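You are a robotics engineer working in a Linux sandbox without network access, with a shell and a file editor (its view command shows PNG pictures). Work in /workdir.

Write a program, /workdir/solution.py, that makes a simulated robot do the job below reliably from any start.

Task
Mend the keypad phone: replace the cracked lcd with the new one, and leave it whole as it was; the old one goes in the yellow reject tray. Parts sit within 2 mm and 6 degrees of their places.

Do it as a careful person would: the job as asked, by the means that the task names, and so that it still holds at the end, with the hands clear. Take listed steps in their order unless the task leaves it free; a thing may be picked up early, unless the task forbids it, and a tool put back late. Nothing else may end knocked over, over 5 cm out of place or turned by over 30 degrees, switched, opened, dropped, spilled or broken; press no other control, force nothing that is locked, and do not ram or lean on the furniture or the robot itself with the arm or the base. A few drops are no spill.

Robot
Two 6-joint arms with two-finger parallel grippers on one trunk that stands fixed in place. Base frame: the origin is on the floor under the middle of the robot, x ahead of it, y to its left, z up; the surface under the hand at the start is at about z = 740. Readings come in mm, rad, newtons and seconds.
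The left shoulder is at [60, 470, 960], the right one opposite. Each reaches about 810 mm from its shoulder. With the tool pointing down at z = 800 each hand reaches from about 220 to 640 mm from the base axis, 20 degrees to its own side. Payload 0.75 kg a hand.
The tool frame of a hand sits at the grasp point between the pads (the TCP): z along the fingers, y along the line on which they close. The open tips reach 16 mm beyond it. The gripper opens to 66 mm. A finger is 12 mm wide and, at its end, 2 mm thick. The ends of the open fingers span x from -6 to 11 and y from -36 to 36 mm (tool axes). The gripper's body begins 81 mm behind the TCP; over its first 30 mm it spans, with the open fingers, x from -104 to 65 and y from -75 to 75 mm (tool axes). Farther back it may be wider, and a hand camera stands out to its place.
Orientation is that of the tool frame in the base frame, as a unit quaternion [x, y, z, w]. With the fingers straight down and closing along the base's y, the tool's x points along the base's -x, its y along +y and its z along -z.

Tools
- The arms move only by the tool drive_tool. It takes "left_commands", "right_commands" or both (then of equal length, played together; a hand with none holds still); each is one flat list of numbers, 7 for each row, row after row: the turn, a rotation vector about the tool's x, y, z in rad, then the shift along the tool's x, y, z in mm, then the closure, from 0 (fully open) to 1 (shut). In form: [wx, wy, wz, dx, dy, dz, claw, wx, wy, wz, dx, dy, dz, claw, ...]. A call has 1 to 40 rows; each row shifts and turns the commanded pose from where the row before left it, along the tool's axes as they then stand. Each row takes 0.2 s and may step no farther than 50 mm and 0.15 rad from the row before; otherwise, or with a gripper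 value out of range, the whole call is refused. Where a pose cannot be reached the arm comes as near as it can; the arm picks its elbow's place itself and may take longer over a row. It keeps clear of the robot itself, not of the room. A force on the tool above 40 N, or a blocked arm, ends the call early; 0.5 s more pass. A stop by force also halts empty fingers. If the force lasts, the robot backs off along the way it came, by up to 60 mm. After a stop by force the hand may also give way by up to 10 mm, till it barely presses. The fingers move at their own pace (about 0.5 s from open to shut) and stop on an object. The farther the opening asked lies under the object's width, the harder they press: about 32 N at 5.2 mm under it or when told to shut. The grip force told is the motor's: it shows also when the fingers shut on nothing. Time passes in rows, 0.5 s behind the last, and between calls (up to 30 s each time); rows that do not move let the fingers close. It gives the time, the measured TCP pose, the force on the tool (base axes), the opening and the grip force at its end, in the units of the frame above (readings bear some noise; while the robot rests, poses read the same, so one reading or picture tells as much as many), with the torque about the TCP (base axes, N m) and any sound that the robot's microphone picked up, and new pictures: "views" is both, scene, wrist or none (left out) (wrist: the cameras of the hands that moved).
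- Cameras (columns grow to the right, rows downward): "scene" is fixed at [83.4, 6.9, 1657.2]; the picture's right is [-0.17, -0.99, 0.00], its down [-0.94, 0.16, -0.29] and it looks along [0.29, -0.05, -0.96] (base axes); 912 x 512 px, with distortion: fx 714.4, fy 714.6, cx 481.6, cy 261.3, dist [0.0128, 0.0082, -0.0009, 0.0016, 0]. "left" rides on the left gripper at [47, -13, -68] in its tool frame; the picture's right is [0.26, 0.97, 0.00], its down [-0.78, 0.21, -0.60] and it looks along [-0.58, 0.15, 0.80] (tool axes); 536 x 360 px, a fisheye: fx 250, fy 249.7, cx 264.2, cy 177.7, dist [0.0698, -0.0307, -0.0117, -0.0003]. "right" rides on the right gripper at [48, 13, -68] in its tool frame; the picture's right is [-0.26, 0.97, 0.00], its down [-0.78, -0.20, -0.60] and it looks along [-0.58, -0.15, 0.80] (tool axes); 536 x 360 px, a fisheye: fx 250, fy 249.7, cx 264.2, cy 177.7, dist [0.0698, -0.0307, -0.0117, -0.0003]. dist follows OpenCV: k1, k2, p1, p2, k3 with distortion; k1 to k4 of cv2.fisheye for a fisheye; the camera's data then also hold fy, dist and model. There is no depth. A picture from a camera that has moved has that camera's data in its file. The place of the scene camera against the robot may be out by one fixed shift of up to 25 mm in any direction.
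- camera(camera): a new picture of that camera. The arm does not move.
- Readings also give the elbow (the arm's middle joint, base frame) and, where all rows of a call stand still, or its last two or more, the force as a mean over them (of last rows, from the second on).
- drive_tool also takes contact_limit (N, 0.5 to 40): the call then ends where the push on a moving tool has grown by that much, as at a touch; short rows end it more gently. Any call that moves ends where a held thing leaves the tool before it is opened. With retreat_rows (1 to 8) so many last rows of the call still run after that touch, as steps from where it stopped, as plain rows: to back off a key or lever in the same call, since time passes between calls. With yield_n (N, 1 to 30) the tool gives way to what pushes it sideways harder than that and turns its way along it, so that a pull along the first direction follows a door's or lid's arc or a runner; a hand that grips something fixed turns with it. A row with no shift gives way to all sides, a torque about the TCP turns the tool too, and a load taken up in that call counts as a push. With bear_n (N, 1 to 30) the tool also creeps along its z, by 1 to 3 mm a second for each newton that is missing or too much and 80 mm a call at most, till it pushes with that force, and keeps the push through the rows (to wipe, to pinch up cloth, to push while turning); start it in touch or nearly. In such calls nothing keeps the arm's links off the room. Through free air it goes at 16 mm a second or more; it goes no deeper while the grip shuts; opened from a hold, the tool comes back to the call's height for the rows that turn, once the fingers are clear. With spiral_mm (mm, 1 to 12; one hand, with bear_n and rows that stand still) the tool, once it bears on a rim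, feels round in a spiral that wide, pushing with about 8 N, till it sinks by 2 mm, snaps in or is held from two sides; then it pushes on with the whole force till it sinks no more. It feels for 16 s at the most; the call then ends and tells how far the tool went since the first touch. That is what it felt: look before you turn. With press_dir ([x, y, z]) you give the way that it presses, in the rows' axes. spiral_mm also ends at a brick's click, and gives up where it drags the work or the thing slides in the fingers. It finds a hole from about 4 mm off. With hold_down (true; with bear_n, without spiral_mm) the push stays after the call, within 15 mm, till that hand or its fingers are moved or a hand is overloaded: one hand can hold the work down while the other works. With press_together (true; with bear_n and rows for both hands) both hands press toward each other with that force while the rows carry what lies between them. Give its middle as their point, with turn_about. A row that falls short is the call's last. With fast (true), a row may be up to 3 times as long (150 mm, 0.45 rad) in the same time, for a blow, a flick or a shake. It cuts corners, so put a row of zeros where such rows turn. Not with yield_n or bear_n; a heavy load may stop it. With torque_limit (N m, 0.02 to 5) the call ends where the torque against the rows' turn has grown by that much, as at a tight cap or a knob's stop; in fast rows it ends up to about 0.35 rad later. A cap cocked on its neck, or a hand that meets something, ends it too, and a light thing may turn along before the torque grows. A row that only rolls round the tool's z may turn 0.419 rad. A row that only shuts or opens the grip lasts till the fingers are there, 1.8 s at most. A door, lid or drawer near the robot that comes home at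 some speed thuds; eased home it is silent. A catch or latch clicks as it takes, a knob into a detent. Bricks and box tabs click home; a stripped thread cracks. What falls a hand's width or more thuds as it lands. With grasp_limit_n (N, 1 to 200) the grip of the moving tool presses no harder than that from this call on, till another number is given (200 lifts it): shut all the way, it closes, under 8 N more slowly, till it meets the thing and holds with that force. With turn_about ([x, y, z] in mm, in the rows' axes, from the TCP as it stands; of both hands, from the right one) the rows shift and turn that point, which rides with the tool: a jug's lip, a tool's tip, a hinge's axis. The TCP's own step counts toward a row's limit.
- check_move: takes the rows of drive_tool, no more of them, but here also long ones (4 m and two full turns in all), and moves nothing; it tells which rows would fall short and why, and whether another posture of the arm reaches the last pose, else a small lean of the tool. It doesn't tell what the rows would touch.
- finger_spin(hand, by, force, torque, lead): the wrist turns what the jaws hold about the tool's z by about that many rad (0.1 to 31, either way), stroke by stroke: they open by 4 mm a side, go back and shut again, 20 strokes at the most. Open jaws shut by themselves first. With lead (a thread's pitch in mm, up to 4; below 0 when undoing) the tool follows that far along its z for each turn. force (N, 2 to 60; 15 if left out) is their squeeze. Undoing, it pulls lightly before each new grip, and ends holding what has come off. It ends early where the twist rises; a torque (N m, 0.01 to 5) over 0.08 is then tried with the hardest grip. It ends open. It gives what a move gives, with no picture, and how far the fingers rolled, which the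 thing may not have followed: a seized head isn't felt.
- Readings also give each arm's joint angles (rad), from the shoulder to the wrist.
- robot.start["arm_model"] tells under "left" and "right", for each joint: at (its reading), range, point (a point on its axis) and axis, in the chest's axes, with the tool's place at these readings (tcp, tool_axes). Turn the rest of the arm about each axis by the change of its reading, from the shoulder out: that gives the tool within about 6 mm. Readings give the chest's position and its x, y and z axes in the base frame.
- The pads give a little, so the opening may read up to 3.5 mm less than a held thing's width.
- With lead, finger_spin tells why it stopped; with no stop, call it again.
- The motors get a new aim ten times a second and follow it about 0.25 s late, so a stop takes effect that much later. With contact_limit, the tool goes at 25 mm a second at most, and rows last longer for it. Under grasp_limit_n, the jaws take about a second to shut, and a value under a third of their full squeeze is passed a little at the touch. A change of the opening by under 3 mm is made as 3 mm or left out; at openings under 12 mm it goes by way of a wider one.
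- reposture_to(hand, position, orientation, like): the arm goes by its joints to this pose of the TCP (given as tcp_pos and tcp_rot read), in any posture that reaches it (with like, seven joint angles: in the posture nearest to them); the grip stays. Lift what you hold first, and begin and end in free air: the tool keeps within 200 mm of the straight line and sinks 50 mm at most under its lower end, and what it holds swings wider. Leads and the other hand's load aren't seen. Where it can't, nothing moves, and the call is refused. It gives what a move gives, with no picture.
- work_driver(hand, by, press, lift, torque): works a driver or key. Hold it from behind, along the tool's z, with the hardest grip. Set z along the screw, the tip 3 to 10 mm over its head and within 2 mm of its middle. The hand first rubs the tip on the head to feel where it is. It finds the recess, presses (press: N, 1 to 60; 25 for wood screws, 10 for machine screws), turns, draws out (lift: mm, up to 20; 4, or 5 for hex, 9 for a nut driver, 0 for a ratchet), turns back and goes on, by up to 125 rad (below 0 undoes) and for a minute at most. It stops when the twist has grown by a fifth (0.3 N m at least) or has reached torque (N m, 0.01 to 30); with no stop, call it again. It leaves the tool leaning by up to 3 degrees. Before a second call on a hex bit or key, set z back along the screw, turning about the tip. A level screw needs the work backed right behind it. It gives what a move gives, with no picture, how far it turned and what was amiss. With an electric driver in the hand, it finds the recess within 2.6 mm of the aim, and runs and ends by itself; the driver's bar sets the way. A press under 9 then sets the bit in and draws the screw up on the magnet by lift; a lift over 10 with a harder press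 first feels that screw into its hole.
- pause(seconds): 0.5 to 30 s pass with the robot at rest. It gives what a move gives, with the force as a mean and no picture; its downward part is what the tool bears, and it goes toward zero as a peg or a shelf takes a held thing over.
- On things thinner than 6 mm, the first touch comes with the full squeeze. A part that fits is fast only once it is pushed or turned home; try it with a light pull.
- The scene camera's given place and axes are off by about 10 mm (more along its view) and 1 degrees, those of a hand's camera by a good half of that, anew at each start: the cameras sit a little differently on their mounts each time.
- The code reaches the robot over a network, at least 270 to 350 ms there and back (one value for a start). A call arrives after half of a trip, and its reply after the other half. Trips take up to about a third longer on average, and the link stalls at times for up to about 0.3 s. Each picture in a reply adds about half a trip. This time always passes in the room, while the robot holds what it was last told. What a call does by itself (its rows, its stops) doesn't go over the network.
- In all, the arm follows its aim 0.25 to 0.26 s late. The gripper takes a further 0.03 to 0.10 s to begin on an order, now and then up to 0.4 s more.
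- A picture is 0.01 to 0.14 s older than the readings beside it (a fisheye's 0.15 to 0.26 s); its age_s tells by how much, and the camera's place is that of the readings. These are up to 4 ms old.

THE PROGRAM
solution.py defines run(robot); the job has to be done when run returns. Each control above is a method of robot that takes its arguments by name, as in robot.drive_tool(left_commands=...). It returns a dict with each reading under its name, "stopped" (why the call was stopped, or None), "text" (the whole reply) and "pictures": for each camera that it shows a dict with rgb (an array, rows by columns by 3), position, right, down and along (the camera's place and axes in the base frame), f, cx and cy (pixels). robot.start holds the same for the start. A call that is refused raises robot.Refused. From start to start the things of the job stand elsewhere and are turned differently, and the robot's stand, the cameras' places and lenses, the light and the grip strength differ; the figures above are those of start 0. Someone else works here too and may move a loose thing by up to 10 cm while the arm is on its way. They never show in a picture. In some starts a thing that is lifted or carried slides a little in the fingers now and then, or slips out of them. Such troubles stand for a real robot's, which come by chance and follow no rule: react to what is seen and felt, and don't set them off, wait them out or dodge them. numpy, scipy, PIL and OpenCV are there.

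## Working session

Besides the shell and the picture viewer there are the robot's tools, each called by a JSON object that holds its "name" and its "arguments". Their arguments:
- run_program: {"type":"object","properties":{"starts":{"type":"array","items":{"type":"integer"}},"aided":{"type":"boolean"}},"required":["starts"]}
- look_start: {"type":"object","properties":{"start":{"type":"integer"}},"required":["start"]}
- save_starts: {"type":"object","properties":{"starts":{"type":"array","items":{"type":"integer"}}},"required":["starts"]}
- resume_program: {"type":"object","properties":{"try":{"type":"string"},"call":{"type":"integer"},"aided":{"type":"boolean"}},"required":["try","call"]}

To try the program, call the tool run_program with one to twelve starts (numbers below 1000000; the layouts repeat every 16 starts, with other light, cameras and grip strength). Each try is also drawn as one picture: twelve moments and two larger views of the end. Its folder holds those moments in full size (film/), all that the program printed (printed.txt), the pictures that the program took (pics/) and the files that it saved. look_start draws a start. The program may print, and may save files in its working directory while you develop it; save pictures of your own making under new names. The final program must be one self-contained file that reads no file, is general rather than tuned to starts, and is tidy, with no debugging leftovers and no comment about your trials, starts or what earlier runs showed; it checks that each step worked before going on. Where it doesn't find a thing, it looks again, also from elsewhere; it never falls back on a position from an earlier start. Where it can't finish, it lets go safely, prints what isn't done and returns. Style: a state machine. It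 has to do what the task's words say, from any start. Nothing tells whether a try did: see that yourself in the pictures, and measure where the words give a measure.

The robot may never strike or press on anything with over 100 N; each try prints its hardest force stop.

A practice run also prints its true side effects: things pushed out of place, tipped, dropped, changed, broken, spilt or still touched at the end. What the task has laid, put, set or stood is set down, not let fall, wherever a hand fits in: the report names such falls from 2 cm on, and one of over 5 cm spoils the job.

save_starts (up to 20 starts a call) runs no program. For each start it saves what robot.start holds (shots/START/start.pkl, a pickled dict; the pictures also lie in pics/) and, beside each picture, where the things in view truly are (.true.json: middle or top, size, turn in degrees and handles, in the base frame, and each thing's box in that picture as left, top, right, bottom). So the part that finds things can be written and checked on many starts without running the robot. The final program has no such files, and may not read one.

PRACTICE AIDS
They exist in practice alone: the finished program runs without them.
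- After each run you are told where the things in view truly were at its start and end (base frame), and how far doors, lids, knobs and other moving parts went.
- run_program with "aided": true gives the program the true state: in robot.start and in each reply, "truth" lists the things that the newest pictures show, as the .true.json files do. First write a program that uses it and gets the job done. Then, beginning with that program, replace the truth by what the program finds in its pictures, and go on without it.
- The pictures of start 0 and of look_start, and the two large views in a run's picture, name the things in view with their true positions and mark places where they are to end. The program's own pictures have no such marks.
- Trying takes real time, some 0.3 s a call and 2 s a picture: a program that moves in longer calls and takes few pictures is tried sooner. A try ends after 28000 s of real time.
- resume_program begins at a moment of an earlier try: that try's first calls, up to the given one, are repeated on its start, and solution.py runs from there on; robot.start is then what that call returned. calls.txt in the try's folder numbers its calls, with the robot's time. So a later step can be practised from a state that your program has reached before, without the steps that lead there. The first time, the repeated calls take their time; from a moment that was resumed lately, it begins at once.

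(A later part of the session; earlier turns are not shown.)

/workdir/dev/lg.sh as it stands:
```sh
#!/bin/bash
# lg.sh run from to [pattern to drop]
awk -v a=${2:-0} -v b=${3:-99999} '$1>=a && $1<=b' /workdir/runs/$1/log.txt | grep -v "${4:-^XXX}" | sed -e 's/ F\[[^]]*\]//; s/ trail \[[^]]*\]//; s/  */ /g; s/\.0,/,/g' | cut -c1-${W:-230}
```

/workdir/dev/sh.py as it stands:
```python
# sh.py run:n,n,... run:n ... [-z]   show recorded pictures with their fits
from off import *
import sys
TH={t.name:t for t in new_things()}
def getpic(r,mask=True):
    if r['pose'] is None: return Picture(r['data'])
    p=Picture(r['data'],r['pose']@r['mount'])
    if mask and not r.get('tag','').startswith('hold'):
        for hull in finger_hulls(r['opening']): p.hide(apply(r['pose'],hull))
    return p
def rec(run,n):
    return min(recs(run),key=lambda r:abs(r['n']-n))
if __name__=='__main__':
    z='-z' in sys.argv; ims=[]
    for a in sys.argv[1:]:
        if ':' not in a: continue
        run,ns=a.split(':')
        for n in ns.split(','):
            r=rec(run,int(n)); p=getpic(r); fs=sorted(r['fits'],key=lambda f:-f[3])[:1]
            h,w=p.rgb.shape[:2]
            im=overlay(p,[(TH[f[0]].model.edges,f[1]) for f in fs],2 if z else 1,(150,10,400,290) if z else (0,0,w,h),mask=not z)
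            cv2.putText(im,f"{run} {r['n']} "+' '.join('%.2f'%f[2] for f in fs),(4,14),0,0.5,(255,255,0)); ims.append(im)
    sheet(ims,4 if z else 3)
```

View /workdir/pics/m.png

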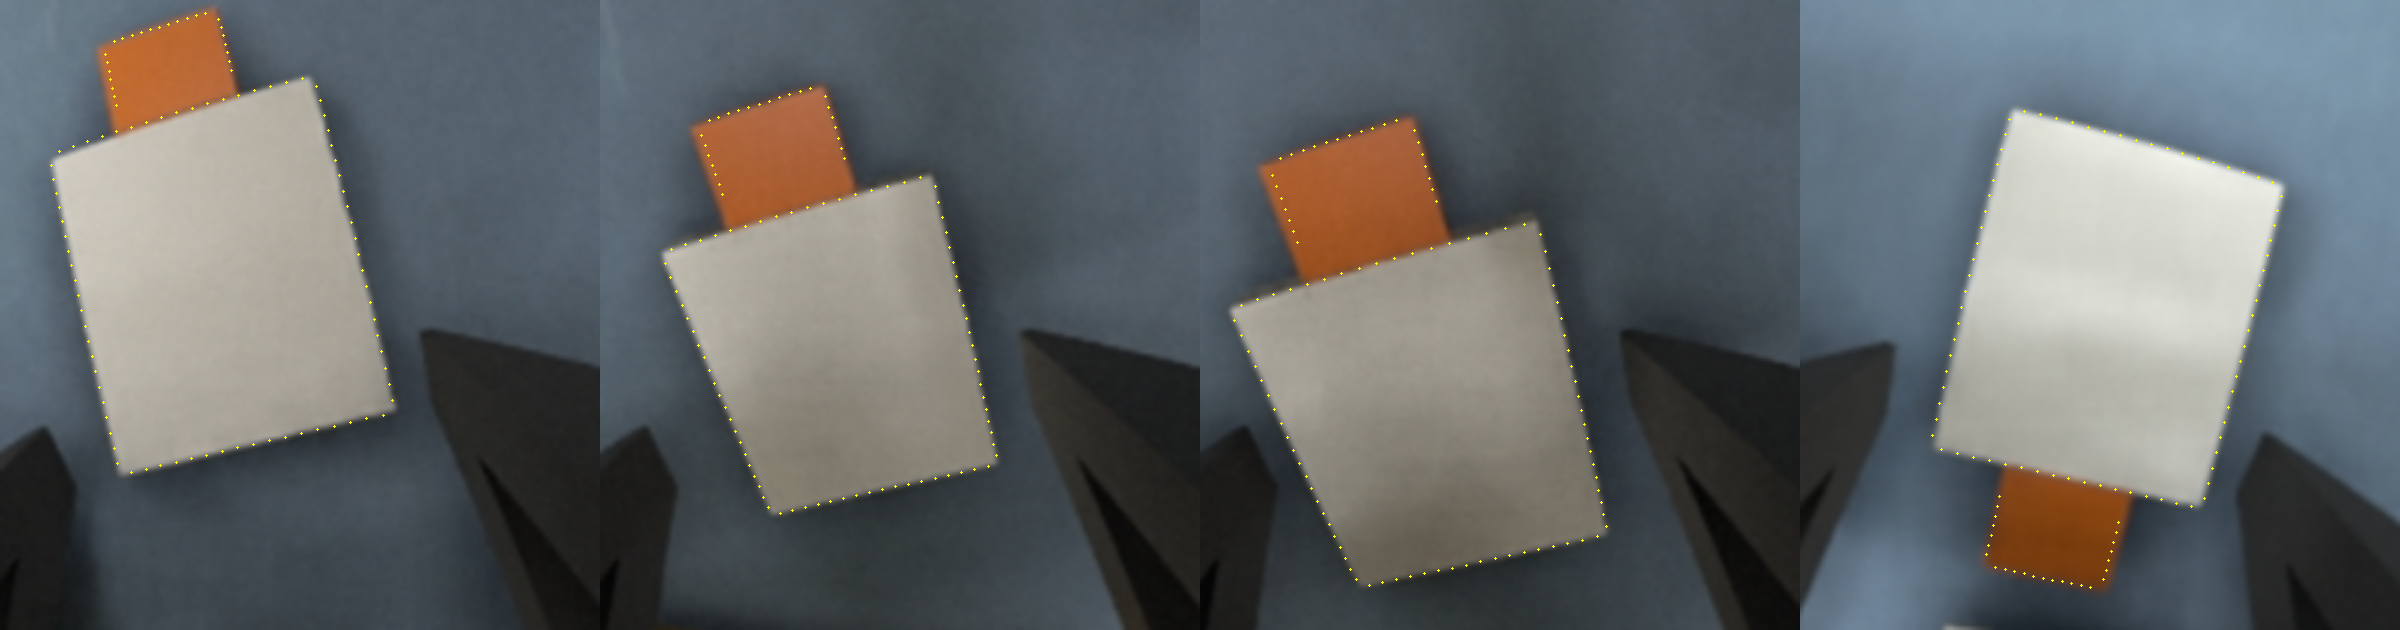

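```bash
cd /workdir && for s in 20 22 25 16 31; do echo == $s; grep "MISHAP\|DROPPED\|DRAG\|TURNOVER" runs/041_start$s/log.txt | cut -c1-170 | head -32; done
```

```text
== 20
  43    DROPPED fascia TRUE [398.0, -21.0, 790.0] y-90.0 t0 [787.0, 794.0] -> TRUE [394.0, -26.0, 761.0] y-86.0 t48 [740.0, 781.0]
  43    MISHAP test drop 
  82   MISHAP the fascia leaned on something 
 148    DROPPED key mat TRUE [394.0, -46.0, 792.0] y-90.0 t1 [788.0, 796.0] -> TRUE [352.0, -47.0, 744.0] y-89.0 t180 [740.0, 747.0]
 148    MISHAP test drop 
 241     MISHAP the fingers did not get round the cracked LCD 
 271    DROPPED cracked LCD TRUE [401.0, 3.0, 792.0] y-90.0 t0 [789.0, 794.0] -> TRUE [366.0, 2.0, 742.0] y-101.0 t180 [740.0, 745.0]
 271    MISHAP test drop 
 313     MISHAP the fingers did not get round the cracked LCD 
 348     MISHAP the fingers did not get round the cracked LCD 
 353    DRAG cracked LCD [363.8 5.5 746.1] yaw -101.7 rp [-2.7 0.2]
 376    MISHAP the cracked LCD was hemmed in and had to be drawn clear 
 381    DRAG cracked LCD [348.5 -11.4 745.2] yaw -101.7 rp [-2.1 0.3]
 404    MISHAP the cracked LCD was hemmed in and had to be drawn clear 
 453     MISHAP the fingers did not get round the cracked LCD 
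 523   DROPPED new LCD TRUE [393.0, 0.0, 785.0] y-90.0 t1 [782.0, 788.0] -> TRUE [367.0, 3.0, 742.0] y-96.0 t180 [740.0, 745.0]
 523   MISHAP test drop 
 530   TURNOVER new LCD [370.7 15.8 747.6] yaw -100.2 rp [-2.0 0.7]
 564      MISHAP the fingers did not get round the new LCD 
 569   TURNOVER new LCD [371.3 15.9 747.9] yaw -100.0 rp [-0.3 0.4]
 596      MISHAP the fingers did not get round the new LCD 
 601   TURNOVER new LCD [371.4 16.1 747.7] yaw -100.2 rp [-0.4 0.7]
 604     DRAG new LCD [371.0 16.2 747.6] yaw -100.2 rp [-0.7 0.6]
 630     MISHAP the new LCD was hemmed in and had to be drawn clear 
 636   TURNOVER new LCD [342.9 -11.3 746.2] yaw -97.3 rp [-2.4 0.2]
 639     DRAG new LCD [343.1 -11.6 745.5] yaw -97.6 rp [-2.4 0.5]
 668     MISHAP the new LCD was hemmed in and had to be drawn clear 
 673   TURNOVER new LCD [340.1 -37.1 745.8] yaw -97.8 rp [-1.9 0.2]
 747     MISHAP the fingers did not get round the new LCD 
 752   TURNOVER new LCD [380.7 -328.9 745.3] yaw -89.7 rp [-1.0 1.4]
 835     MISHAP the fingers did not get round the new LCD 
 840   TURNOVER new LCD [378.1 -328.3 745.2] yaw -90.2 rp [-1.0 1.3]
== 22
  51    DROPPED fascia TRUE [339.0, 32.0, 790.0] y-90.0 t0 [787.0, 793.0] -> TRUE [337.0, 24.0, 759.0] y-90.0 t40 [740.0, 777.0]
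  51    MISHAP test drop 
  94   MISHAP the fascia leaned on something 
 150    DROPPED key mat TRUE [340.0, 5.0, 791.0] y-90.0 t1 [787.0, 795.0] -> TRUE [341.0, 5.0, 758.0] y-90.0 t54 [740.0, 776.0]
 150    MISHAP test drop 
 196   MISHAP the key mat leaned on something 
 214      MISHAP the key mat slipped out of the fingers 
 293    DROPPED cracked LCD TRUE [339.0, 55.0, 790.0] y-90.0 t0 [787.0, 792.0] -> TRUE [306.0, 55.0, 750.0] y-89.0 t180 [747.0, 752.0]
 293    MISHAP test drop 
 357   DROPPED new LCD TRUE [352.0, 55.0, 784.0] y-90.0 t0 [781.0, 786.0] -> TRUE [328.0, 55.0, 746.0] y-83.0 t167 [740.0, 753.0]
 357   MISHAP test drop 
 364   TURNOVER new LCD [329.2 63.8 746.2] yaw -87.2 rp [-11.8 -1.8]
 369     DRAG new LCD [326.3 60.9 744.9] yaw -75.4 rp [-9.3 -3.1]
 401     MISHAP the new LCD was hemmed in and had to be drawn clear 
 406   TURNOVER new LCD [298.8 67.7 746.4] yaw -87.3 rp [-13.0 -1.6]
 411     DRAG new LCD [299.4 65.1 746.4] yaw -75.8 rp [-10.4 -2.7]
 461     MISHAP the new LCD was hemmed in and had to be drawn clear 
 472   TURNOVER new LCD [297.8 59.3 746.1] yaw -93.5 rp [-10.8 -1.8]
 480     DRAG new LCD [301.1 56.3 746.3] yaw -82.2 rp [-8.0 -3.3]
 531     MISHAP the new LCD was hemmed in and had to be drawn clear 
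 539   TURNOVER new LCD [303.0 44.3 747.8] yaw -79.6 rp [-9.2 -1.6]
 542     DRAG new LCD [302.2 43.0 746.1] yaw -79.5 rp [-8.1 -2.1]
 568     MISHAP the new LCD was hemmed in and had to be drawn clear 
 573   TURNOVER new LCD [290.9 59.3 745.1] yaw -93.7 rp [-10.9 -1.9]
 649     MISHAP the fingers did not get round the new LCD 
 654   TURNOVER new LCD [339.8 -254.7 744.1] yaw -95.1 rp [1.4 -3.2]
 728     MISHAP the fingers did not get round the new LCD 
 733   TURNOVER new LCD [339.2 -266.2 744.3] yaw -94.6 rp [1.4 -3.5]
 799     MISHAP the fingers did not get round the new LCD 
 804   TURNOVER new LCD [338.7 -276.6 744.5] yaw -94.8 rp [1.2 -3.4]
 871     MISHAP the fingers did not get round the new LCD 
 876   TURNOVER new LCD [339.0 -286.4 744.3] yaw -94.9 rp [1.5 -3.5]
== 25
  51    DROPPED fascia TRUE [344.0, 82.0, 791.0] y-90.0 t0 [787.0, 794.0] -> TRUE [341.0, 82.0, 761.0] y-88.0 t48 [740.0, 782.0]
  51    MISHAP test drop 
  94   MISHAP the fascia leaned on something 
 156    DROPPED key mat TRUE [350.0, 52.0, 796.0] y-90.0 t0 [792.0, 799.0] -> TRUE [316.0, 52.0, 744.0] y-97.0 t179 [740.0, 748.0]
 156    MISHAP test drop 
 181     MISHAP the fingers did not get round the key mat 
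 273    DROPPED cracked LCD  -> 
 273    MISHAP test drop 
 337     MISHAP the new LCD slipped out of the fingers 
 390   MISHAP the new LCD leaned on something 
 422      MISHAP the new LCD slipped out of the fingers 
 430    DRAG new LCD [300.9 111.8 749.0] yaw -91.1 rp [1.9 1.5]
 452    MISHAP the new LCD was hemmed in and had to be drawn clear 
 460    DRAG new LCD [300.1 73.2 748.3] yaw -91.3 rp [2.2 0.7]
 503    MISHAP the new LCD was hemmed in and had to be drawn clear 
 511    DRAG new LCD [285.1 52.0 748.5] yaw -91.7 rp [2.0 1.1]
 530    MISHAP the new LCD was hemmed in and had to be drawn clear 
 538    DRAG new LCD [305.5 38.1 748.6] yaw -90.1 rp [1.9 1.3]
 558    MISHAP the new LCD was hemmed in and had to be drawn clear 
 617   TURNOVER key mat [275.4 -39.3 748.7] yaw 88.1 rp [-0.8 -0.0]
 679   MISHAP the key mat lay on its face 
 720    DRAG key mat [293.3 -1.9 748.8] yaw -97.8 rp [0.9 1.8]
 743    MISHAP the key mat was hemmed in and had to be drawn clear 
 748    DRAG key mat [313.2 -35.7 748.7] yaw -98.0 rp [-0.0 0.7]
 785    MISHAP the key mat was hemmed in and had to be drawn clear 
 793    DRAG key mat [308.7 -40.0 748.8] yaw -101.0 rp [1.6 1.6]
 848    MISHAP the key mat was hemmed in and had to be drawn clear 
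 856    DRAG key mat [273.9 -45.1 748.7] yaw -119.9 rp [0.1 1.3]
 909    MISHAP the key mat was hemmed in and had to be drawn clear 
 945   DROPPED key mat TRUE [344.0, 55.0, 785.0] y-90.0 t0 [782.0, 789.0] -> TRUE [313.0, 54.0, 750.0] y-87.0 t180 [747.0, 754.0]
 945   MISHAP test drop 
 952   TURNOVER key mat [314.5 54.2 752.0] yaw 90.6 rp [-0.7 -0.3]
== 16
  49    DROPPED fascia TRUE [347.0, 30.0, 789.0] y-90.0 t0 [786.0, 793.0] -> TRUE [330.0, 26.0, 756.0] y-90.0 t33 [740.0, 773.0]
  49    MISHAP test drop 
  86   MISHAP the fascia leaned on something 
 140    DROPPED key mat TRUE [343.0, 4.0, 791.0] y-90.0 t0 [787.0, 795.0] -> TRUE [305.0, 4.0, 744.0] y-90.0 t180 [740.0, 747.0]
 140    MISHAP test drop 
 218    DROPPED cracked LCD TRUE [351.0, 50.0, 790.0] y-90.0 t0 [787.0, 792.0] -> TRUE [303.0, 70.0, 742.0] y-100.0 t180 [740.0, 745.0]
 218    MISHAP test drop 
 287   DROPPED new LCD TRUE [350.0, 51.0, 783.0] y-90.0 t0 [781.0, 786.0] -> TRUE [318.0, 58.0, 742.0] y-84.0 t180 [740.0, 745.0]
 287   MISHAP test drop 
 294   TURNOVER new LCD [314.8 60.5 746.2] yaw -82.4 rp [-0.4 -3.1]
 322      MISHAP the fingers did not get round the new LCD 
 327   TURNOVER new LCD [314.4 60.3 746.4] yaw -82.4 rp [-0.3 -3.0]
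 353      MISHAP the fingers did not get round the new LCD 
 358   TURNOVER new LCD [314.5 60.4 746.5] yaw -82.4 rp [-0.9 -2.9]
 361     DRAG new LCD [314.7 60.4 746.1] yaw -82.3 rp [-0.5 -3.2]
 382     MISHAP the new LCD was hemmed in and had to be drawn clear 
 387   TURNOVER new LCD [302.3 81.8 746.2] yaw -82.2 rp [0.6 -2.9]
 390     DRAG new LCD [302.3 81.7 745.9] yaw -82.1 rp [1.2 -3.2]
 412     MISHAP the new LCD was hemmed in and had to be drawn clear 
 417   TURNOVER new LCD [290.6 102.4 746.3] yaw -82.4 rp [-0.4 -2.9]
 502   MISHAP the new LCD lay on its face 
 549   TURNOVER key mat [373.9 187.5 748.0] yaw -87.9 rp [-0.1 -0.7]
 609   MISHAP the key mat lay on its face 
 641   DROPPED key mat TRUE [351.0, 3.0, 784.0] y-90.0 t1 [780.0, 788.0] -> TRUE [311.0, 2.0, 744.0] y-96.0 t180 [740.0, 747.0]
 641   MISHAP test drop 
 648   TURNOVER key mat [308.4 -1.8 749.4] yaw -94.0 rp [0.1 -0.8]
 687     MISHAP the key mat has moved 
 692   TURNOVER key mat [315.7 -308.8 747.0] yaw 91.3 rp [-3.2 1.6]
 762   MISHAP the key mat lay on its face 
 859   DROPPED fascia TRUE [341.0, 33.0, 783.0] y-90.0 t0 [779.0, 787.0] -> TRUE [342.0, 26.0, 761.0] y-88.0 t48 [740.0, 781.0]
 859   MISHAP test drop 
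 900   MISHAP the fascia leaned on something 
== 31
  49    DROPPED fascia TRUE [400.0, -67.0, 790.0] y-90.0 t0 [787.0, 794.0] -> TRUE [377.0, -73.0, 765.0] y-86.0 t90 [740.0, 790.0]
  49    MISHAP test drop 
  68   MISHAP the fascia is not where it was 
  93   MISHAP the fascia is not where it was 
 121   MISHAP the fascia is not where it was 
 164    MISHAP the fascia is not where it was 
 189   MISHAP the fascia is not where it was 
 222    MISHAP the fascia was not found S 0.12/35x S 0.15/43x L 0.33/93x L 0.79/223 S 0.18/38x S 0.22/43x L 0.39/109x L 0.46/95x S 0.31/73x S 0.34/79x L 0.49/107x L 0.55/
 255    MISHAP the fascia was not found S 0.13/36x S 0.17/48x L 0.33/94x L 0.67/188 S 0.21/41x S 0.22/44x L 0.42/116x L 0.50/102x S 0.24/51x S 0.30/68x L 0.51/105x L 0.58
 288    MISHAP the fascia was not found S 0.14/39x S 0.12/33x L 0.33/93x L 0.67/188 S 0.16/34x S 0.23/49x L 0.42/116x L 0.46/96x S 0.31/74x S 0.33/75x L 0.47/101x L 0.59/
 328    MISHAP the fascia is not where it was 
 361    MISHAP the fascia was not found S 0.13/36x S 0.12/34x L 0.34/95x L 0.67/188 S 0.17/37x S 0.23/44x L 0.40/113x L 0.45/94x S 0.31/67x S 0.25/44x L 0.48/102x L 0.58/
 394    MISHAP the fascia was not found S 0.13/36x S 0.16/44x L 0.33/93x L 0.66/187 S 0.18/38x S 0.22/42x L 0.38/107x L 0.49/100x S 0.31/70x S 0.34/75x L 0.50/104x L 0.58
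 427    MISHAP the fascia was not found S 0.12/35x S 0.17/49x L 0.33/94x L 0.67/189 S 0.18/39x S 0.19/41x L 0.41/112x L 0.45/94x S 0.31/75x S 0.34/80x L 0.47/105x L 0.54/
 455   MISHAP the fascia is not where it was 
 495    MISHAP the fascia is not where it was 
 535    MISHAP the fascia is not where it was 
```

```bash
cd /workdir && W=190 dev/lg.sh 041_start20 205 315; echo; W=190 dev/lg.sh 041_start16 294 322
```

```text
 205 land l [425.4 8.2 797.0] op 48.1 miss [0.3 -0.6 -0.5][0.0 0.0 0.6]
 207 sink True l [424.6 9.7 787.3] op 48.1 miss [1.1 -2.1 0.2][-0.6 -0.4 0.0] load -1.1
 208 SIGHT cracked LCD 0.88/198 off 0.3 [426.2 8.7 772.4] yaw -94.3 rp [0.7 3.3] tips [-2.1 -1.6 -1.5] TRUE [426, 0, 770.0] y-90.0 t0 [767, 772.0]
 209 lift l [423.9 10.7 802.3] op 48.1 by [-0.8 1.0 15.0][0.5 0.6 -0.0]
 209 ===== reject_lcd t 392.1 wall 188 cpu 31
 210 fly l [232.7 427.9 1032.5] op 48.1 goal [230.0 430.0 1030.0] floor 844 lane inf strain [325.5 13.5]
 211 fly r [427.8 -4.3 866.9] op 49.9 goal [425.6 0.3 878.7] floor 834 lane inf strain [579.8 35.1]
 213 land r [429.4 -2.6 852.9] op 65.8 miss [-3.8 2.9 5.8][0.4 -0.0 0.4]
 214 SIGHT cracked LCD 0.81/152 S 0.80/150 off 5.5 [423.2 4.7 774.0] yaw -90.2 rp [-1.8 1.4] tips [7.2 3.8 61.8] seat [4.1 -2.7 1.9] yaw 4.1 rp [-2.7 -1.8] TRUE [426, 0, 770.0] y-90.0 t0 [76
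 214 PICK cracked LCD right tilt -8 strain [577.6 39.7]
 216 land r [422.6 4.7 804.6] op 47.8 miss [1.1 0.9 -0.6][0.5 0.0 -0.4]
 217 SIGHT cracked LCD 0.85/156 off 3.0 [426.0 3.3 774.3] yaw -90.6 rp [-2.3 1.5] tips [-0.6 -4.7 13.3] seat [5.2 0.2 2.2] yaw 3.8 rp [-3.2 -1.7] TRUE [426, 0, 770.0] y-90.0 t0 [767, 772.0]
 218 land r [425.2 5.2 797.7] op 47.8 miss [1.5 -0.9 0.7][-0.2 -0.0 -0.3]
 221 sink True r [425.2 3.6 788.0] op 47.8 miss [1.5 0.7 1.4][0.3 -0.4 -0.3] load 0.2
 222 SIGHT cracked LCD 0.84/155 off 1.1 [427.1 3.0 774.7] yaw -90.6 rp [-2.6 1.6] tips [0.4 -2.4 -3.0] seat [5.4 1.3 2.6] yaw 3.7 rp [-3.5 -1.6] TRUE [426, 0, 770.0] y-90.0 t0 [767, 772.0]
 223 lift r [424.0 2.6 795.4] op 47.8 by [-1.3 -1.1 7.3][-0.2 0.4 -0.0]
 224 land r [425.6 5.5 796.4] op 47.8 miss [2.2 -1.6 2.3][-0.1 -0.2 0.2]
 225 land r [427.7 4.7 799.7] op 47.8 miss [0.1 -0.8 -1.0][0.0 -0.1 0.1]
 229 sink True r [427.4 3.3 788.7] op 47.8 miss [0.4 0.6 1.0][-0.0 -0.1 -0.0] load -0.8
 230 SIGHT cracked LCD 0.84/156 off 0.4 [427.5 3.3 774.5] yaw -90.6 rp [-2.6 1.8] tips [0.9 -0.6 -2.3] seat [5.2 1.7 2.5] yaw 3.7 rp [-3.4 -1.4] TRUE [426, 0, 770.0] y-90.0 t0 [767, 772.0]
 231 lift r [426.9 2.8 799.0] op 47.8 by [-0.6 -0.5 10.4][-0.2 0.1 0.3]
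 232 land r [427.4 2.9 797.1] op 47.8 miss [0.7 1.2 1.5][-0.0 -0.2 -0.1]
 238 sink True r [428.3 3.8 788.1] op 47.8 miss [-0.2 0.3 1.5][0.1 -0.2 -0.1] load -0.3
 239 SIGHT cracked LCD 0.83/153 off 0.4 [427.1 3.2 774.7] yaw -90.6 rp [-2.7 1.7] tips [0.5 0.6 -3.2] seat [5.2 1.3 2.7] yaw 3.8 rp [-3.6 -1.5] TRUE [426, 0, 770.0] y-90.0 t0 [767, 772.0]
 240 lift r [428.9 3.8 800.0] op 47.8 by [0.6 0.1 12.1][-0.3 0.3 0.3]
 241 land r [428.6 0.9 791.4] op 47.8 miss [-0.8 3.2 7.4][0.8 -0.2 0.4]
 241 MISHAP the fingers did not get round the cracked LCD 
 241 ===== recover t 449.0 wall 208 cpu 33
 242 lift r [430.6 3.7 822.1] op 47.8 by [2.0 2.8 30.7][0.6 -0.3 0.2]
 242 ===== reject_lcd t 451.5 wall 208 cpu 33
 243 fly r [427.0 -8.5 871.8] op 47.8 goal [426.9 -11.1 880.7] floor 834 lane inf strain [570.2 41.2]
 245 land r [427.2 -8.8 861.4] op 65.8 miss [-0.3 -2.3 -0.7][-0.1 -0.1 -0.6]
 246 SIGHT cracked LCD 0.81/150 S 0.81/150 S 0.44/48x off 3.5 [423.6 5.0 774.9] yaw -90.4 rp [-2.2 1.7] tips [12.0 0.9 70.5] seat [3.7 -2.3 2.8] yaw 4.0 rp [-3.1 -1.5] TRUE [426, 0, 770.0] y
 246 PICK cracked LCD right tilt -12 strain [566.9 40.7]
 248 land r [426.0 4.4 816.1] op 47.8 miss [-1.7 0.3 -10.8][-0.7 0.7 0.3]
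 249 SIGHT cracked LCD 0.84/151 off 2.7 [426.2 3.8 775.0] yaw -90.7 rp [-2.3 1.7] tips [-1.7 -1.8 24.4] seat [4.7 0.4 2.9] yaw 3.7 rp [-3.2 -1.6] TRUE [426, 0, 770.0] y-90.0 t0 [767, 772.0]
 250 land r [424.7 2.3 794.9] op 47.8 miss [2.1 1.3 4.5][0.5 -0.4 -0.1]
 256 sink True r [426.4 4.2 789.1] op 47.8 miss [0.4 -0.6 1.3][0.3 -0.1 -0.3] load -0.1
 257 SIGHT cracked LCD 0.83/154 off 1.9 [428.1 3.2 774.9] yaw -90.8 rp [-2.3 1.9] tips [-1.0 -2.3 -2.6] seat [5.2 2.3 2.8] yaw 3.6 rp [-3.2 -1.3] TRUE [426, 0, 770.0] y-90.0 t0 [767, 772.0]
 258 lift r [427.2 5.6 800.3] op 47.8 by [0.8 1.6 11.5][0.0 0.0 0.0]
 259 land r [429.9 4.0 798.8] op 47.8 miss [-1.2 -1.2 0.5][-0.5 0.1 -0.1]
 264 sink True r [428.9 2.1 790.5] op 47.8 miss [-0.2 0.7 -0.2][0.2 0.2 0.2] load 0.9
 265 SIGHT cracked LCD 0.83/154 off 0.3 [428.0 3.2 775.1] yaw -90.9 rp [-2.4 1.8] tips [0.8 0.3 -1.2] seat [5.2 2.3 3.1] yaw 3.4 rp [-3.3 -1.4] TRUE [426, 0, 770.0] y-90.0 t0 [767, 772.0]
 266 open 0.0 r [428.6 2.2 790.1] op 34.8 33.1
 267 !! ['heard: pop']
 267 lift r [428.7 2.4 805.7] op 34.8 by [0.1 0.2 15.6][-0.3 0.5 0.1]
 268 glide r [403.2 5.3 811.9] op 34.8 by [-25.5 2.9 6.2][0.3 -0.3 -0.0] zerr 6.2 TRUE [426, 0, 770.0] y-90.0 t0 [767, 772.0]
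 271 DROPPED cracked LCD TRUE [401, 3, 792.0] y-90.0 t0 [789, 794.0] -> TRUE [366, 2, 742.0] y-101.0 t180 [740, 745.0]
 271 MISHAP test drop 
 271 ===== recover t 496.5 wall 226 cpu 35
 272 lift r [404.3 6.4 838.3] op 65.8 by [1.0 1.3 25.6][-0.4 0.2 0.1]
 272 ===== reject_lcd t 498.8 wall 227 cpu 35
 273 fly r [403.8 4.9 853.3] op 65.8 goal [402.6 3.8 851.9] floor 834 lane inf strain [583.0 35.5]
 274 land r [405.2 6.2 837.1] op 65.8 miss [-2.6 -2.4 -5.2][0.0 0.0 0.0]
 275 SIGHT cracked LCD(BACK) 0.24/4x S 0.41/56x S 0.55/57 S 0.90/91 S 0.99/25x off 43.4 [363.8 6.5 747.9] yaw -101.2 rp [-3.2 0.9] tips [-6.3 36.9 74.7] TRUE [366, 2, 742.0] y-101.0 t180 [74
 276 fly r [359.9 0.7 837.8] op 65.8 goal [363.3 4.1 854.3] floor 834 lane inf strain [556.2 21.9]
 277 land r [361.5 2.4 831.7] op 65.8 miss [1.8 1.7 2.6][0.3 -0.0 0.0]
 278 SIGHT cracked LCD(BACK) 0.93/94 S 0.49/77x S 0.59/80 S 0.93/94 S 0.81/10x off 2.8 [364.2 5.4 745.5] yaw -101.9 rp [-2.6 0.2] tips [6.1 -5.2 69.3] TRUE [366, 2, 742.0] y-101.0 t180 [740,
 278 PICK cracked LCD right tilt -4 strain [556.4 22.1]
 280 land r [364.0 5.8 775.3] op 47.8 miss [1.4 1.8 -0.2][0.0 0.1 0.0]
 281 SIGHT cracked LCD(BACK) 0.93/94 off 3.4 [367.4 4.7 745.7] yaw -102.4 rp [-2.5 0.6] tips [1.9 -4.8 13.0] TRUE [366, 2, 742.0] y-101.0 t180 [740, 745.0]
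 282 land r [367.8 7.1 768.8] op 47.8 miss [0.7 -0.2 0.5][0.1 -0.1 -0.0]
 289 sink False r [368.5 8.5 762.5] op 47.3 miss [-0.0 -1.6 -2.2][-0.3 0.0 0.1] load 4.9
 290 SIGHT cracked LCD(BACK) 0.86/87 off 1.6 [368.9 4.4 746.4] yaw -102.1 rp [-2.7 0.6] tips [-1.8 -2.0 -0.3] TRUE [366, 2, 742.0] y-101.0 t180 [740, 745.0]
 291 lift r [369.8 10.4 774.2] op 47.8 by [1.3 1.8 11.8][0.4 0.0 -0.0]
 292 land r [372.5 9.8 773.7] op 47.8 miss [-2.5 -3.3 -3.7][-0.6 0.3 0.3]
 293 land r [369.9 5.9 769.3] op 47.8 miss [0.1 0.6 0.7][0.0 -0.0 -0.3]
 297 sink False r [369.6 7.0 765.0] op 47.6 miss [0.4 -0.5 -4.0][-0.0 0.1 -0.3] load 6.7
 298 SIGHT cracked LCD(BACK) 0.86/87 off 0.5 [368.5 4.8 746.3] yaw -102.1 rp [-2.8 0.6] tips [-0.3 -0.7 2.1] TRUE [366, 2, 742.0] y-101.0 t180 [740, 745.0]
 299 lift r [368.5 6.6 774.5] op 47.8 by [-0.7 -0.7 9.8][-0.4 0.1 0.2]
 300 land r [367.8 6.3 766.9] op 47.8 miss [1.9 0.7 3.0][0.2 -0.4 0.0]
 304 sink False r [368.6 7.6 763.4] op 47.3 miss [1.1 -0.6 -2.5][0.3 -0.3 0.2] load 5.6
 305 SIGHT cracked LCD(BACK) 0.86/87 off 0.5 [368.7 4.8 746.7] yaw -102.2 rp [-2.7 0.7] tips [-0.5 -1.7 0.4] TRUE [366, 2, 742.0] y-101.0 t180 [740, 745.0]
 306 lift r [368.9 8.2 774.7] op 47.8 by [0.3 0.4 11.3][-0.0 -0.2 0.2]
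 307 land r [370.0 7.2 771.9] op 47.8 miss [-0.1 -0.3 -1.6][-0.2 0.3 0.0]
 311 sink False r [370.0 7.2 766.1] op 47.6 miss [-0.1 -0.3 -4.8][-0.3 0.4 0.1] load 4.7
 312 SIGHT cracked LCD(BACK) 0.86/87 off 0.5 [368.4 4.6 746.3] yaw -102.1 rp [-2.7 0.6] tips [-0.8 0.1 3.5] TRUE [366, 2, 742.0] y-101.0 t180 [740, 745.0]
 313 lift r [369.8 6.8 776.9] op 47.8 by [-0.2 -0.5 10.9][-0.5 0.2 0.1]
 313 MISHAP the fingers did not get round the cracked LCD 
 313 ===== recover t 561.3 wall 257 cpu 39
 314 lift r [371.2 6.7 797.3] op 47.8 by [1.4 -0.1 20.4][-0.3 0.2 0.1]
 314 ===== reject_lcd t 563.4 wall 258 cpu 39
 315 fly r [370.4 6.7 845.7] op 47.8 goal [369.2 8.2 852.3] floor 834 lane inf strain [576.7 21.2]

 294 SIGHT new LCD(BACK) 0.85/86 S 0.43/66x S 0.84/85 off 1.5 [314.8 60.5 746.2] yaw -82.4 rp [-0.4 -3.1] tips [5.2 -2.6 68.1] TRUE [318, 58, 742.0] y-84.0 t180 [740, 745.0]
 294 TURNOVER new LCD [314.8 60.5 746.2] yaw -82.4 rp [-0.4 -3.1]
 295 fly l [311.0 61.7 834.7] op 66.0 goal [315.2 56.9 852.2] floor 834 lane inf strain [492.5 -24.2]
 296 land l [314.0 57.1 832.5] op 66.0 miss [1.2 -0.2 -0.3][-0.1 -0.1 0.2]
 297 SIGHT new LCD(BACK) 0.80/81 S 0.43/66x S 0.80/81 off 0.2 [314.6 60.5 746.1] yaw -82.4 rp [0.0 -3.2] tips [3.4 -1.1 70.0] TRUE [318, 58, 742.0] y-84.0 t180 [740, 745.0]
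 297 PICK new LCD left tilt 0 strain [474.4 -24.7]
 299 land l [315.4 57.4 775.7] op 47.8 miss [-0.5 0.4 -0.4][0.2 0.1 -0.4]
 300 SIGHT new LCD(BACK) 0.80/78 off 1.3 [315.1 60.6 746.2] yaw -82.3 rp [-0.6 -0.7] tips [0.5 -0.3 13.1] TRUE [318, 58, 742.0] y-84.0 t180 [740, 745.0]
 301 land l [314.5 61.1 765.0] op 47.8 miss [1.2 -3.9 4.2][-0.7 -0.6 0.2]
 302 land l [318.1 56.2 770.8] op 47.8 miss [-2.4 1.0 -1.6][-0.0 0.0 -0.3]
 303 land l [318.0 55.5 770.6] op 47.8 miss [-2.3 1.7 -1.4][0.4 0.5 -0.1]
 304 land l [314.5 56.7 768.7] op 47.8 miss [1.2 0.5 0.5][-0.1 0.1 0.2]
 309 sink True l [313.3 57.1 760.8] op 47.6 miss [2.4 0.1 -0.6][-0.2 -0.2 0.4] load -0.1
 310 SIGHT new LCD(BACK) 0.75/76 off 0.4 [314.9 60.9 746.0] yaw -82.1 rp [-0.5 -0.7] tips [0.2 -2.3 -1.1] TRUE [318, 58, 742.0] y-84.0 t180 [740, 745.0]
 312 sink True l [313.5 56.8 760.0] op 47.6 miss [2.0 0.7 0.0][-0.1 -0.2 0.9] load 2.4
 313 SIGHT new LCD(BACK) 0.75/76 off 0.5 [315.3 60.9 745.6] yaw -82.3 rp [-0.4 -0.7] tips [0.4 -2.5 -1.8] TRUE [318, 58, 742.0] y-84.0 t180 [740, 745.0]
 314 lift l [312.0 56.1 773.1] op 47.8 by [-1.5 -0.6 13.2][-0.1 0.4 -0.4]
 315 land l [315.0 56.5 770.2] op 47.8 miss [0.9 1.0 -1.5][0.2 -0.2 0.2]
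 320 sink False l [313.4 57.5 760.3] op 47.6 miss [2.5 0.0 -0.6][-0.1 -0.4 0.6] load 5.2
 321 SIGHT new LCD(BACK) 0.75/76 off 0.3 [315.2 60.8 745.9] yaw -82.1 rp [-0.5 -0.6] tips [-0.3 -2.4 -1.7] TRUE [318, 58, 742.0] y-84.0 t180 [740, 745.0]
 322 lift l [313.2 57.7 772.1] op 47.8 by [-0.2 0.3 11.9][0.1 0.1 -0.0]
 322 MISHAP the fingers did not get round the new LCD 
 322 ===== recover t 597.1 wall 271 cpu 34
```

```bash
cd /workdir/dev && python3 sh.py 041_start25:430,460,511,538,720,748,793,856,915 && cd .. && W=170 dev/lg.sh 041_start25 715 760 | head -60
```

```text
 715 SIGHT key mat 0.99/194 off 0.8 [291.1 1.1 753.2] yaw -92.3 rp [0.5 1.7] tips [-0.4 -2.6 13.3] TRUE [291, -2, 750.0] y-96.0 t0 [747, 754.0]
 716 fly r [236.2 -427.6 1031.7] op 46.0 goal [230.0 -430.0 1030.0] floor 844 lane inf strain [326.8 -13.0]
 717 fly l [290.3 -1.6 856.4] op 46.7 goal [290.9 -2.5 859.2] floor 834 lane inf strain [534.2 -28.4]
 719 land l [292.7 -6.1 841.7] op 65.7 miss [-1.8 3.6 -2.5][0.6 0.1 0.0]
 720 SIGHT key mat 0.58/114 S 0.59/116 S 0.59/116 L 0.59/115 L 0.59/115 off 4.9 [293.3 -1.9 748.8] yaw -97.8 rp [0.9 1.8] tips [-1.8 0.6 76.5] TRUE [291, -2, 750.0] y-96.
 720 PICK key mat left tilt 0 strain [533.3 -33.2]
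 720 DRAG key mat [293.3 -1.9 748.8] yaw -97.8 rp [0.9 1.8]
 721 , l [292.7 -4.6 837.4] op 0.0 load -0.6
 721 open 0.0 l [292.7 -4.6 837.4] op 0.0 22.8
 722 , l [293.5 -3.8 786.5] op 0.0 load -0.9
 722 land l [293.5 -3.8 786.5] op 0.0 miss [-0.7 -1.6 0.3][-0.1 0.2 -0.4]
 723 , l [292.4 -3.4 779.0] op 0.0 load 1.0
 724 , l [291.5 -2.2 774.1] op 0.0 load 1.5
 725 , l [292.2 -4.9 771.0] op 0.0 load 0.2
 726 , l [292.2 -5.4 770.9] op 0.0 load 0.2
 727 , l [292.2 -8.2 770.5] op 0.0 load -0.7
 728 , l [291.9 -6.7 768.0] op 0.0 load -1.4
 728 sink True l [291.9 -6.7 768.0] op 0.0 miss [0.9 1.3 0.8][0.2 -0.2 0.3] load -1.4
 729 , l [291.9 -6.6 767.8] op 0.0 load -0.3
 730 , l [292.1 -6.9 767.6] op 0.0 load -0.1
 731 , l [292.4 -7.1 767.0] op 0.0 load 3.5
 732 , l [292.6 -7.3 767.0] op 0.0 load 6.4
 732 touch True l [292.6 -7.3 767.0] op 0.0 part load 6.4
 733 , l [293.7 -9.1 767.4] op 0.0 load 5.1
 734 , l [295.7 -12.9 767.4] op 0.0 load 6.4
 735 , l [297.3 -15.8 767.1] op 0.0 load 6.7
 736 , l [299.4 -19.6 767.2] op 0.0 load 6.1
 737 , l [301.6 -23.0 767.1] op 0.0 load 6.3
 738 , l [303.9 -27.3 767.0] op 0.0 load 8.4
 739 , l [305.6 -29.7 767.1] op 0.0 load 5.9
 740 , l [308.2 -33.8 767.2] op 0.0 load 7.3
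 741 , l [310.0 -37.3 766.9] op 0.0 load 6.6
 742 , l [311.9 -40.6 766.9] op 0.0 load 8.7
 743 , l [311.1 -39.4 785.6] op 0.0 load -6.0
 743 lift l [311.1 -39.4 785.6] op 0.0 by [-0.8 1.2 18.7][0.8 0.4 -0.6]
 743 MISHAP the key mat was hemmed in and had to be drawn clear 
 743 ===== recover t 1247.7 wall 627 cpu 81
 744 lift l [309.3 -36.8 802.3] op 0.0 by [-1.8 2.6 16.7][1.0 0.6 -0.3]
 744 ===== fit_mat t 1249.8 wall 627 cpu 81
 745 fly l [307.9 -34.8 829.7] op 0.0 goal [311.9 -40.6 853.2] floor 834 lane inf strain [576.3 -34.9]
 747 land l [310.8 -40.4 826.6] op 66.1 miss [1.1 -0.2 6.6][-0.7 -0.4 0.7]
 748 SIGHT key mat 0.62/121 S 0.62/121 S 0.62/121 L 0.62/121 L 0.62/121 off 1.8 [313.2 -35.7 748.7] yaw -98.0 rp [-0.0 0.7] tips [0.3 -2.0 61.8] TRUE [311, -36, 750.0] y-
 748 PICK key mat left tilt 0 strain [570.6 -34.3]
 748 DRAG key mat [313.2 -35.7 748.7] yaw -98.0 rp [-0.0 0.7]
 749 , l [310.1 -39.4 824.8] op 0.0 load -2.0
 749 open 0.0 l [310.1 -39.4 824.8] op 0.0 25.8
 750 , l [311.4 -41.6 790.4] op 0.0 load 0.2
 750 land l [311.4 -41.6 790.4] op 0.0 miss [1.3 2.3 -3.7][0.3 0.1 0.1]
 751 , l [311.5 -40.9 785.9] op 0.0 load 0.2
 752 , l [311.0 -38.9 780.4] op 0.0 load -0.4
 753 , l [311.5 -37.1 774.4] op 0.0 load -0.5
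 754 , l [311.8 -37.4 770.3] op 0.0 load -0.2
 755 , l [312.3 -37.9 769.3] op 0.0 load -0.7
 756 , l [312.4 -38.0 769.3] op 0.0 load 0.0
 757 , l [313.0 -39.4 767.7] op 0.0 load -0.4
 757 sink True l [313.0 -39.4 767.7] op 0.0 miss [-0.3 0.1 1.0][-0.2 -0.1 -0.0] load -0.4
 758 , l [312.8 -39.2 767.2] op 0.0 load -0.4
 759 , l [313.0 -39.4 767.2] op 0.0 load 1.8
 760 , l [313.4 -39.9 766.8] op 0.0 load 4.2
```

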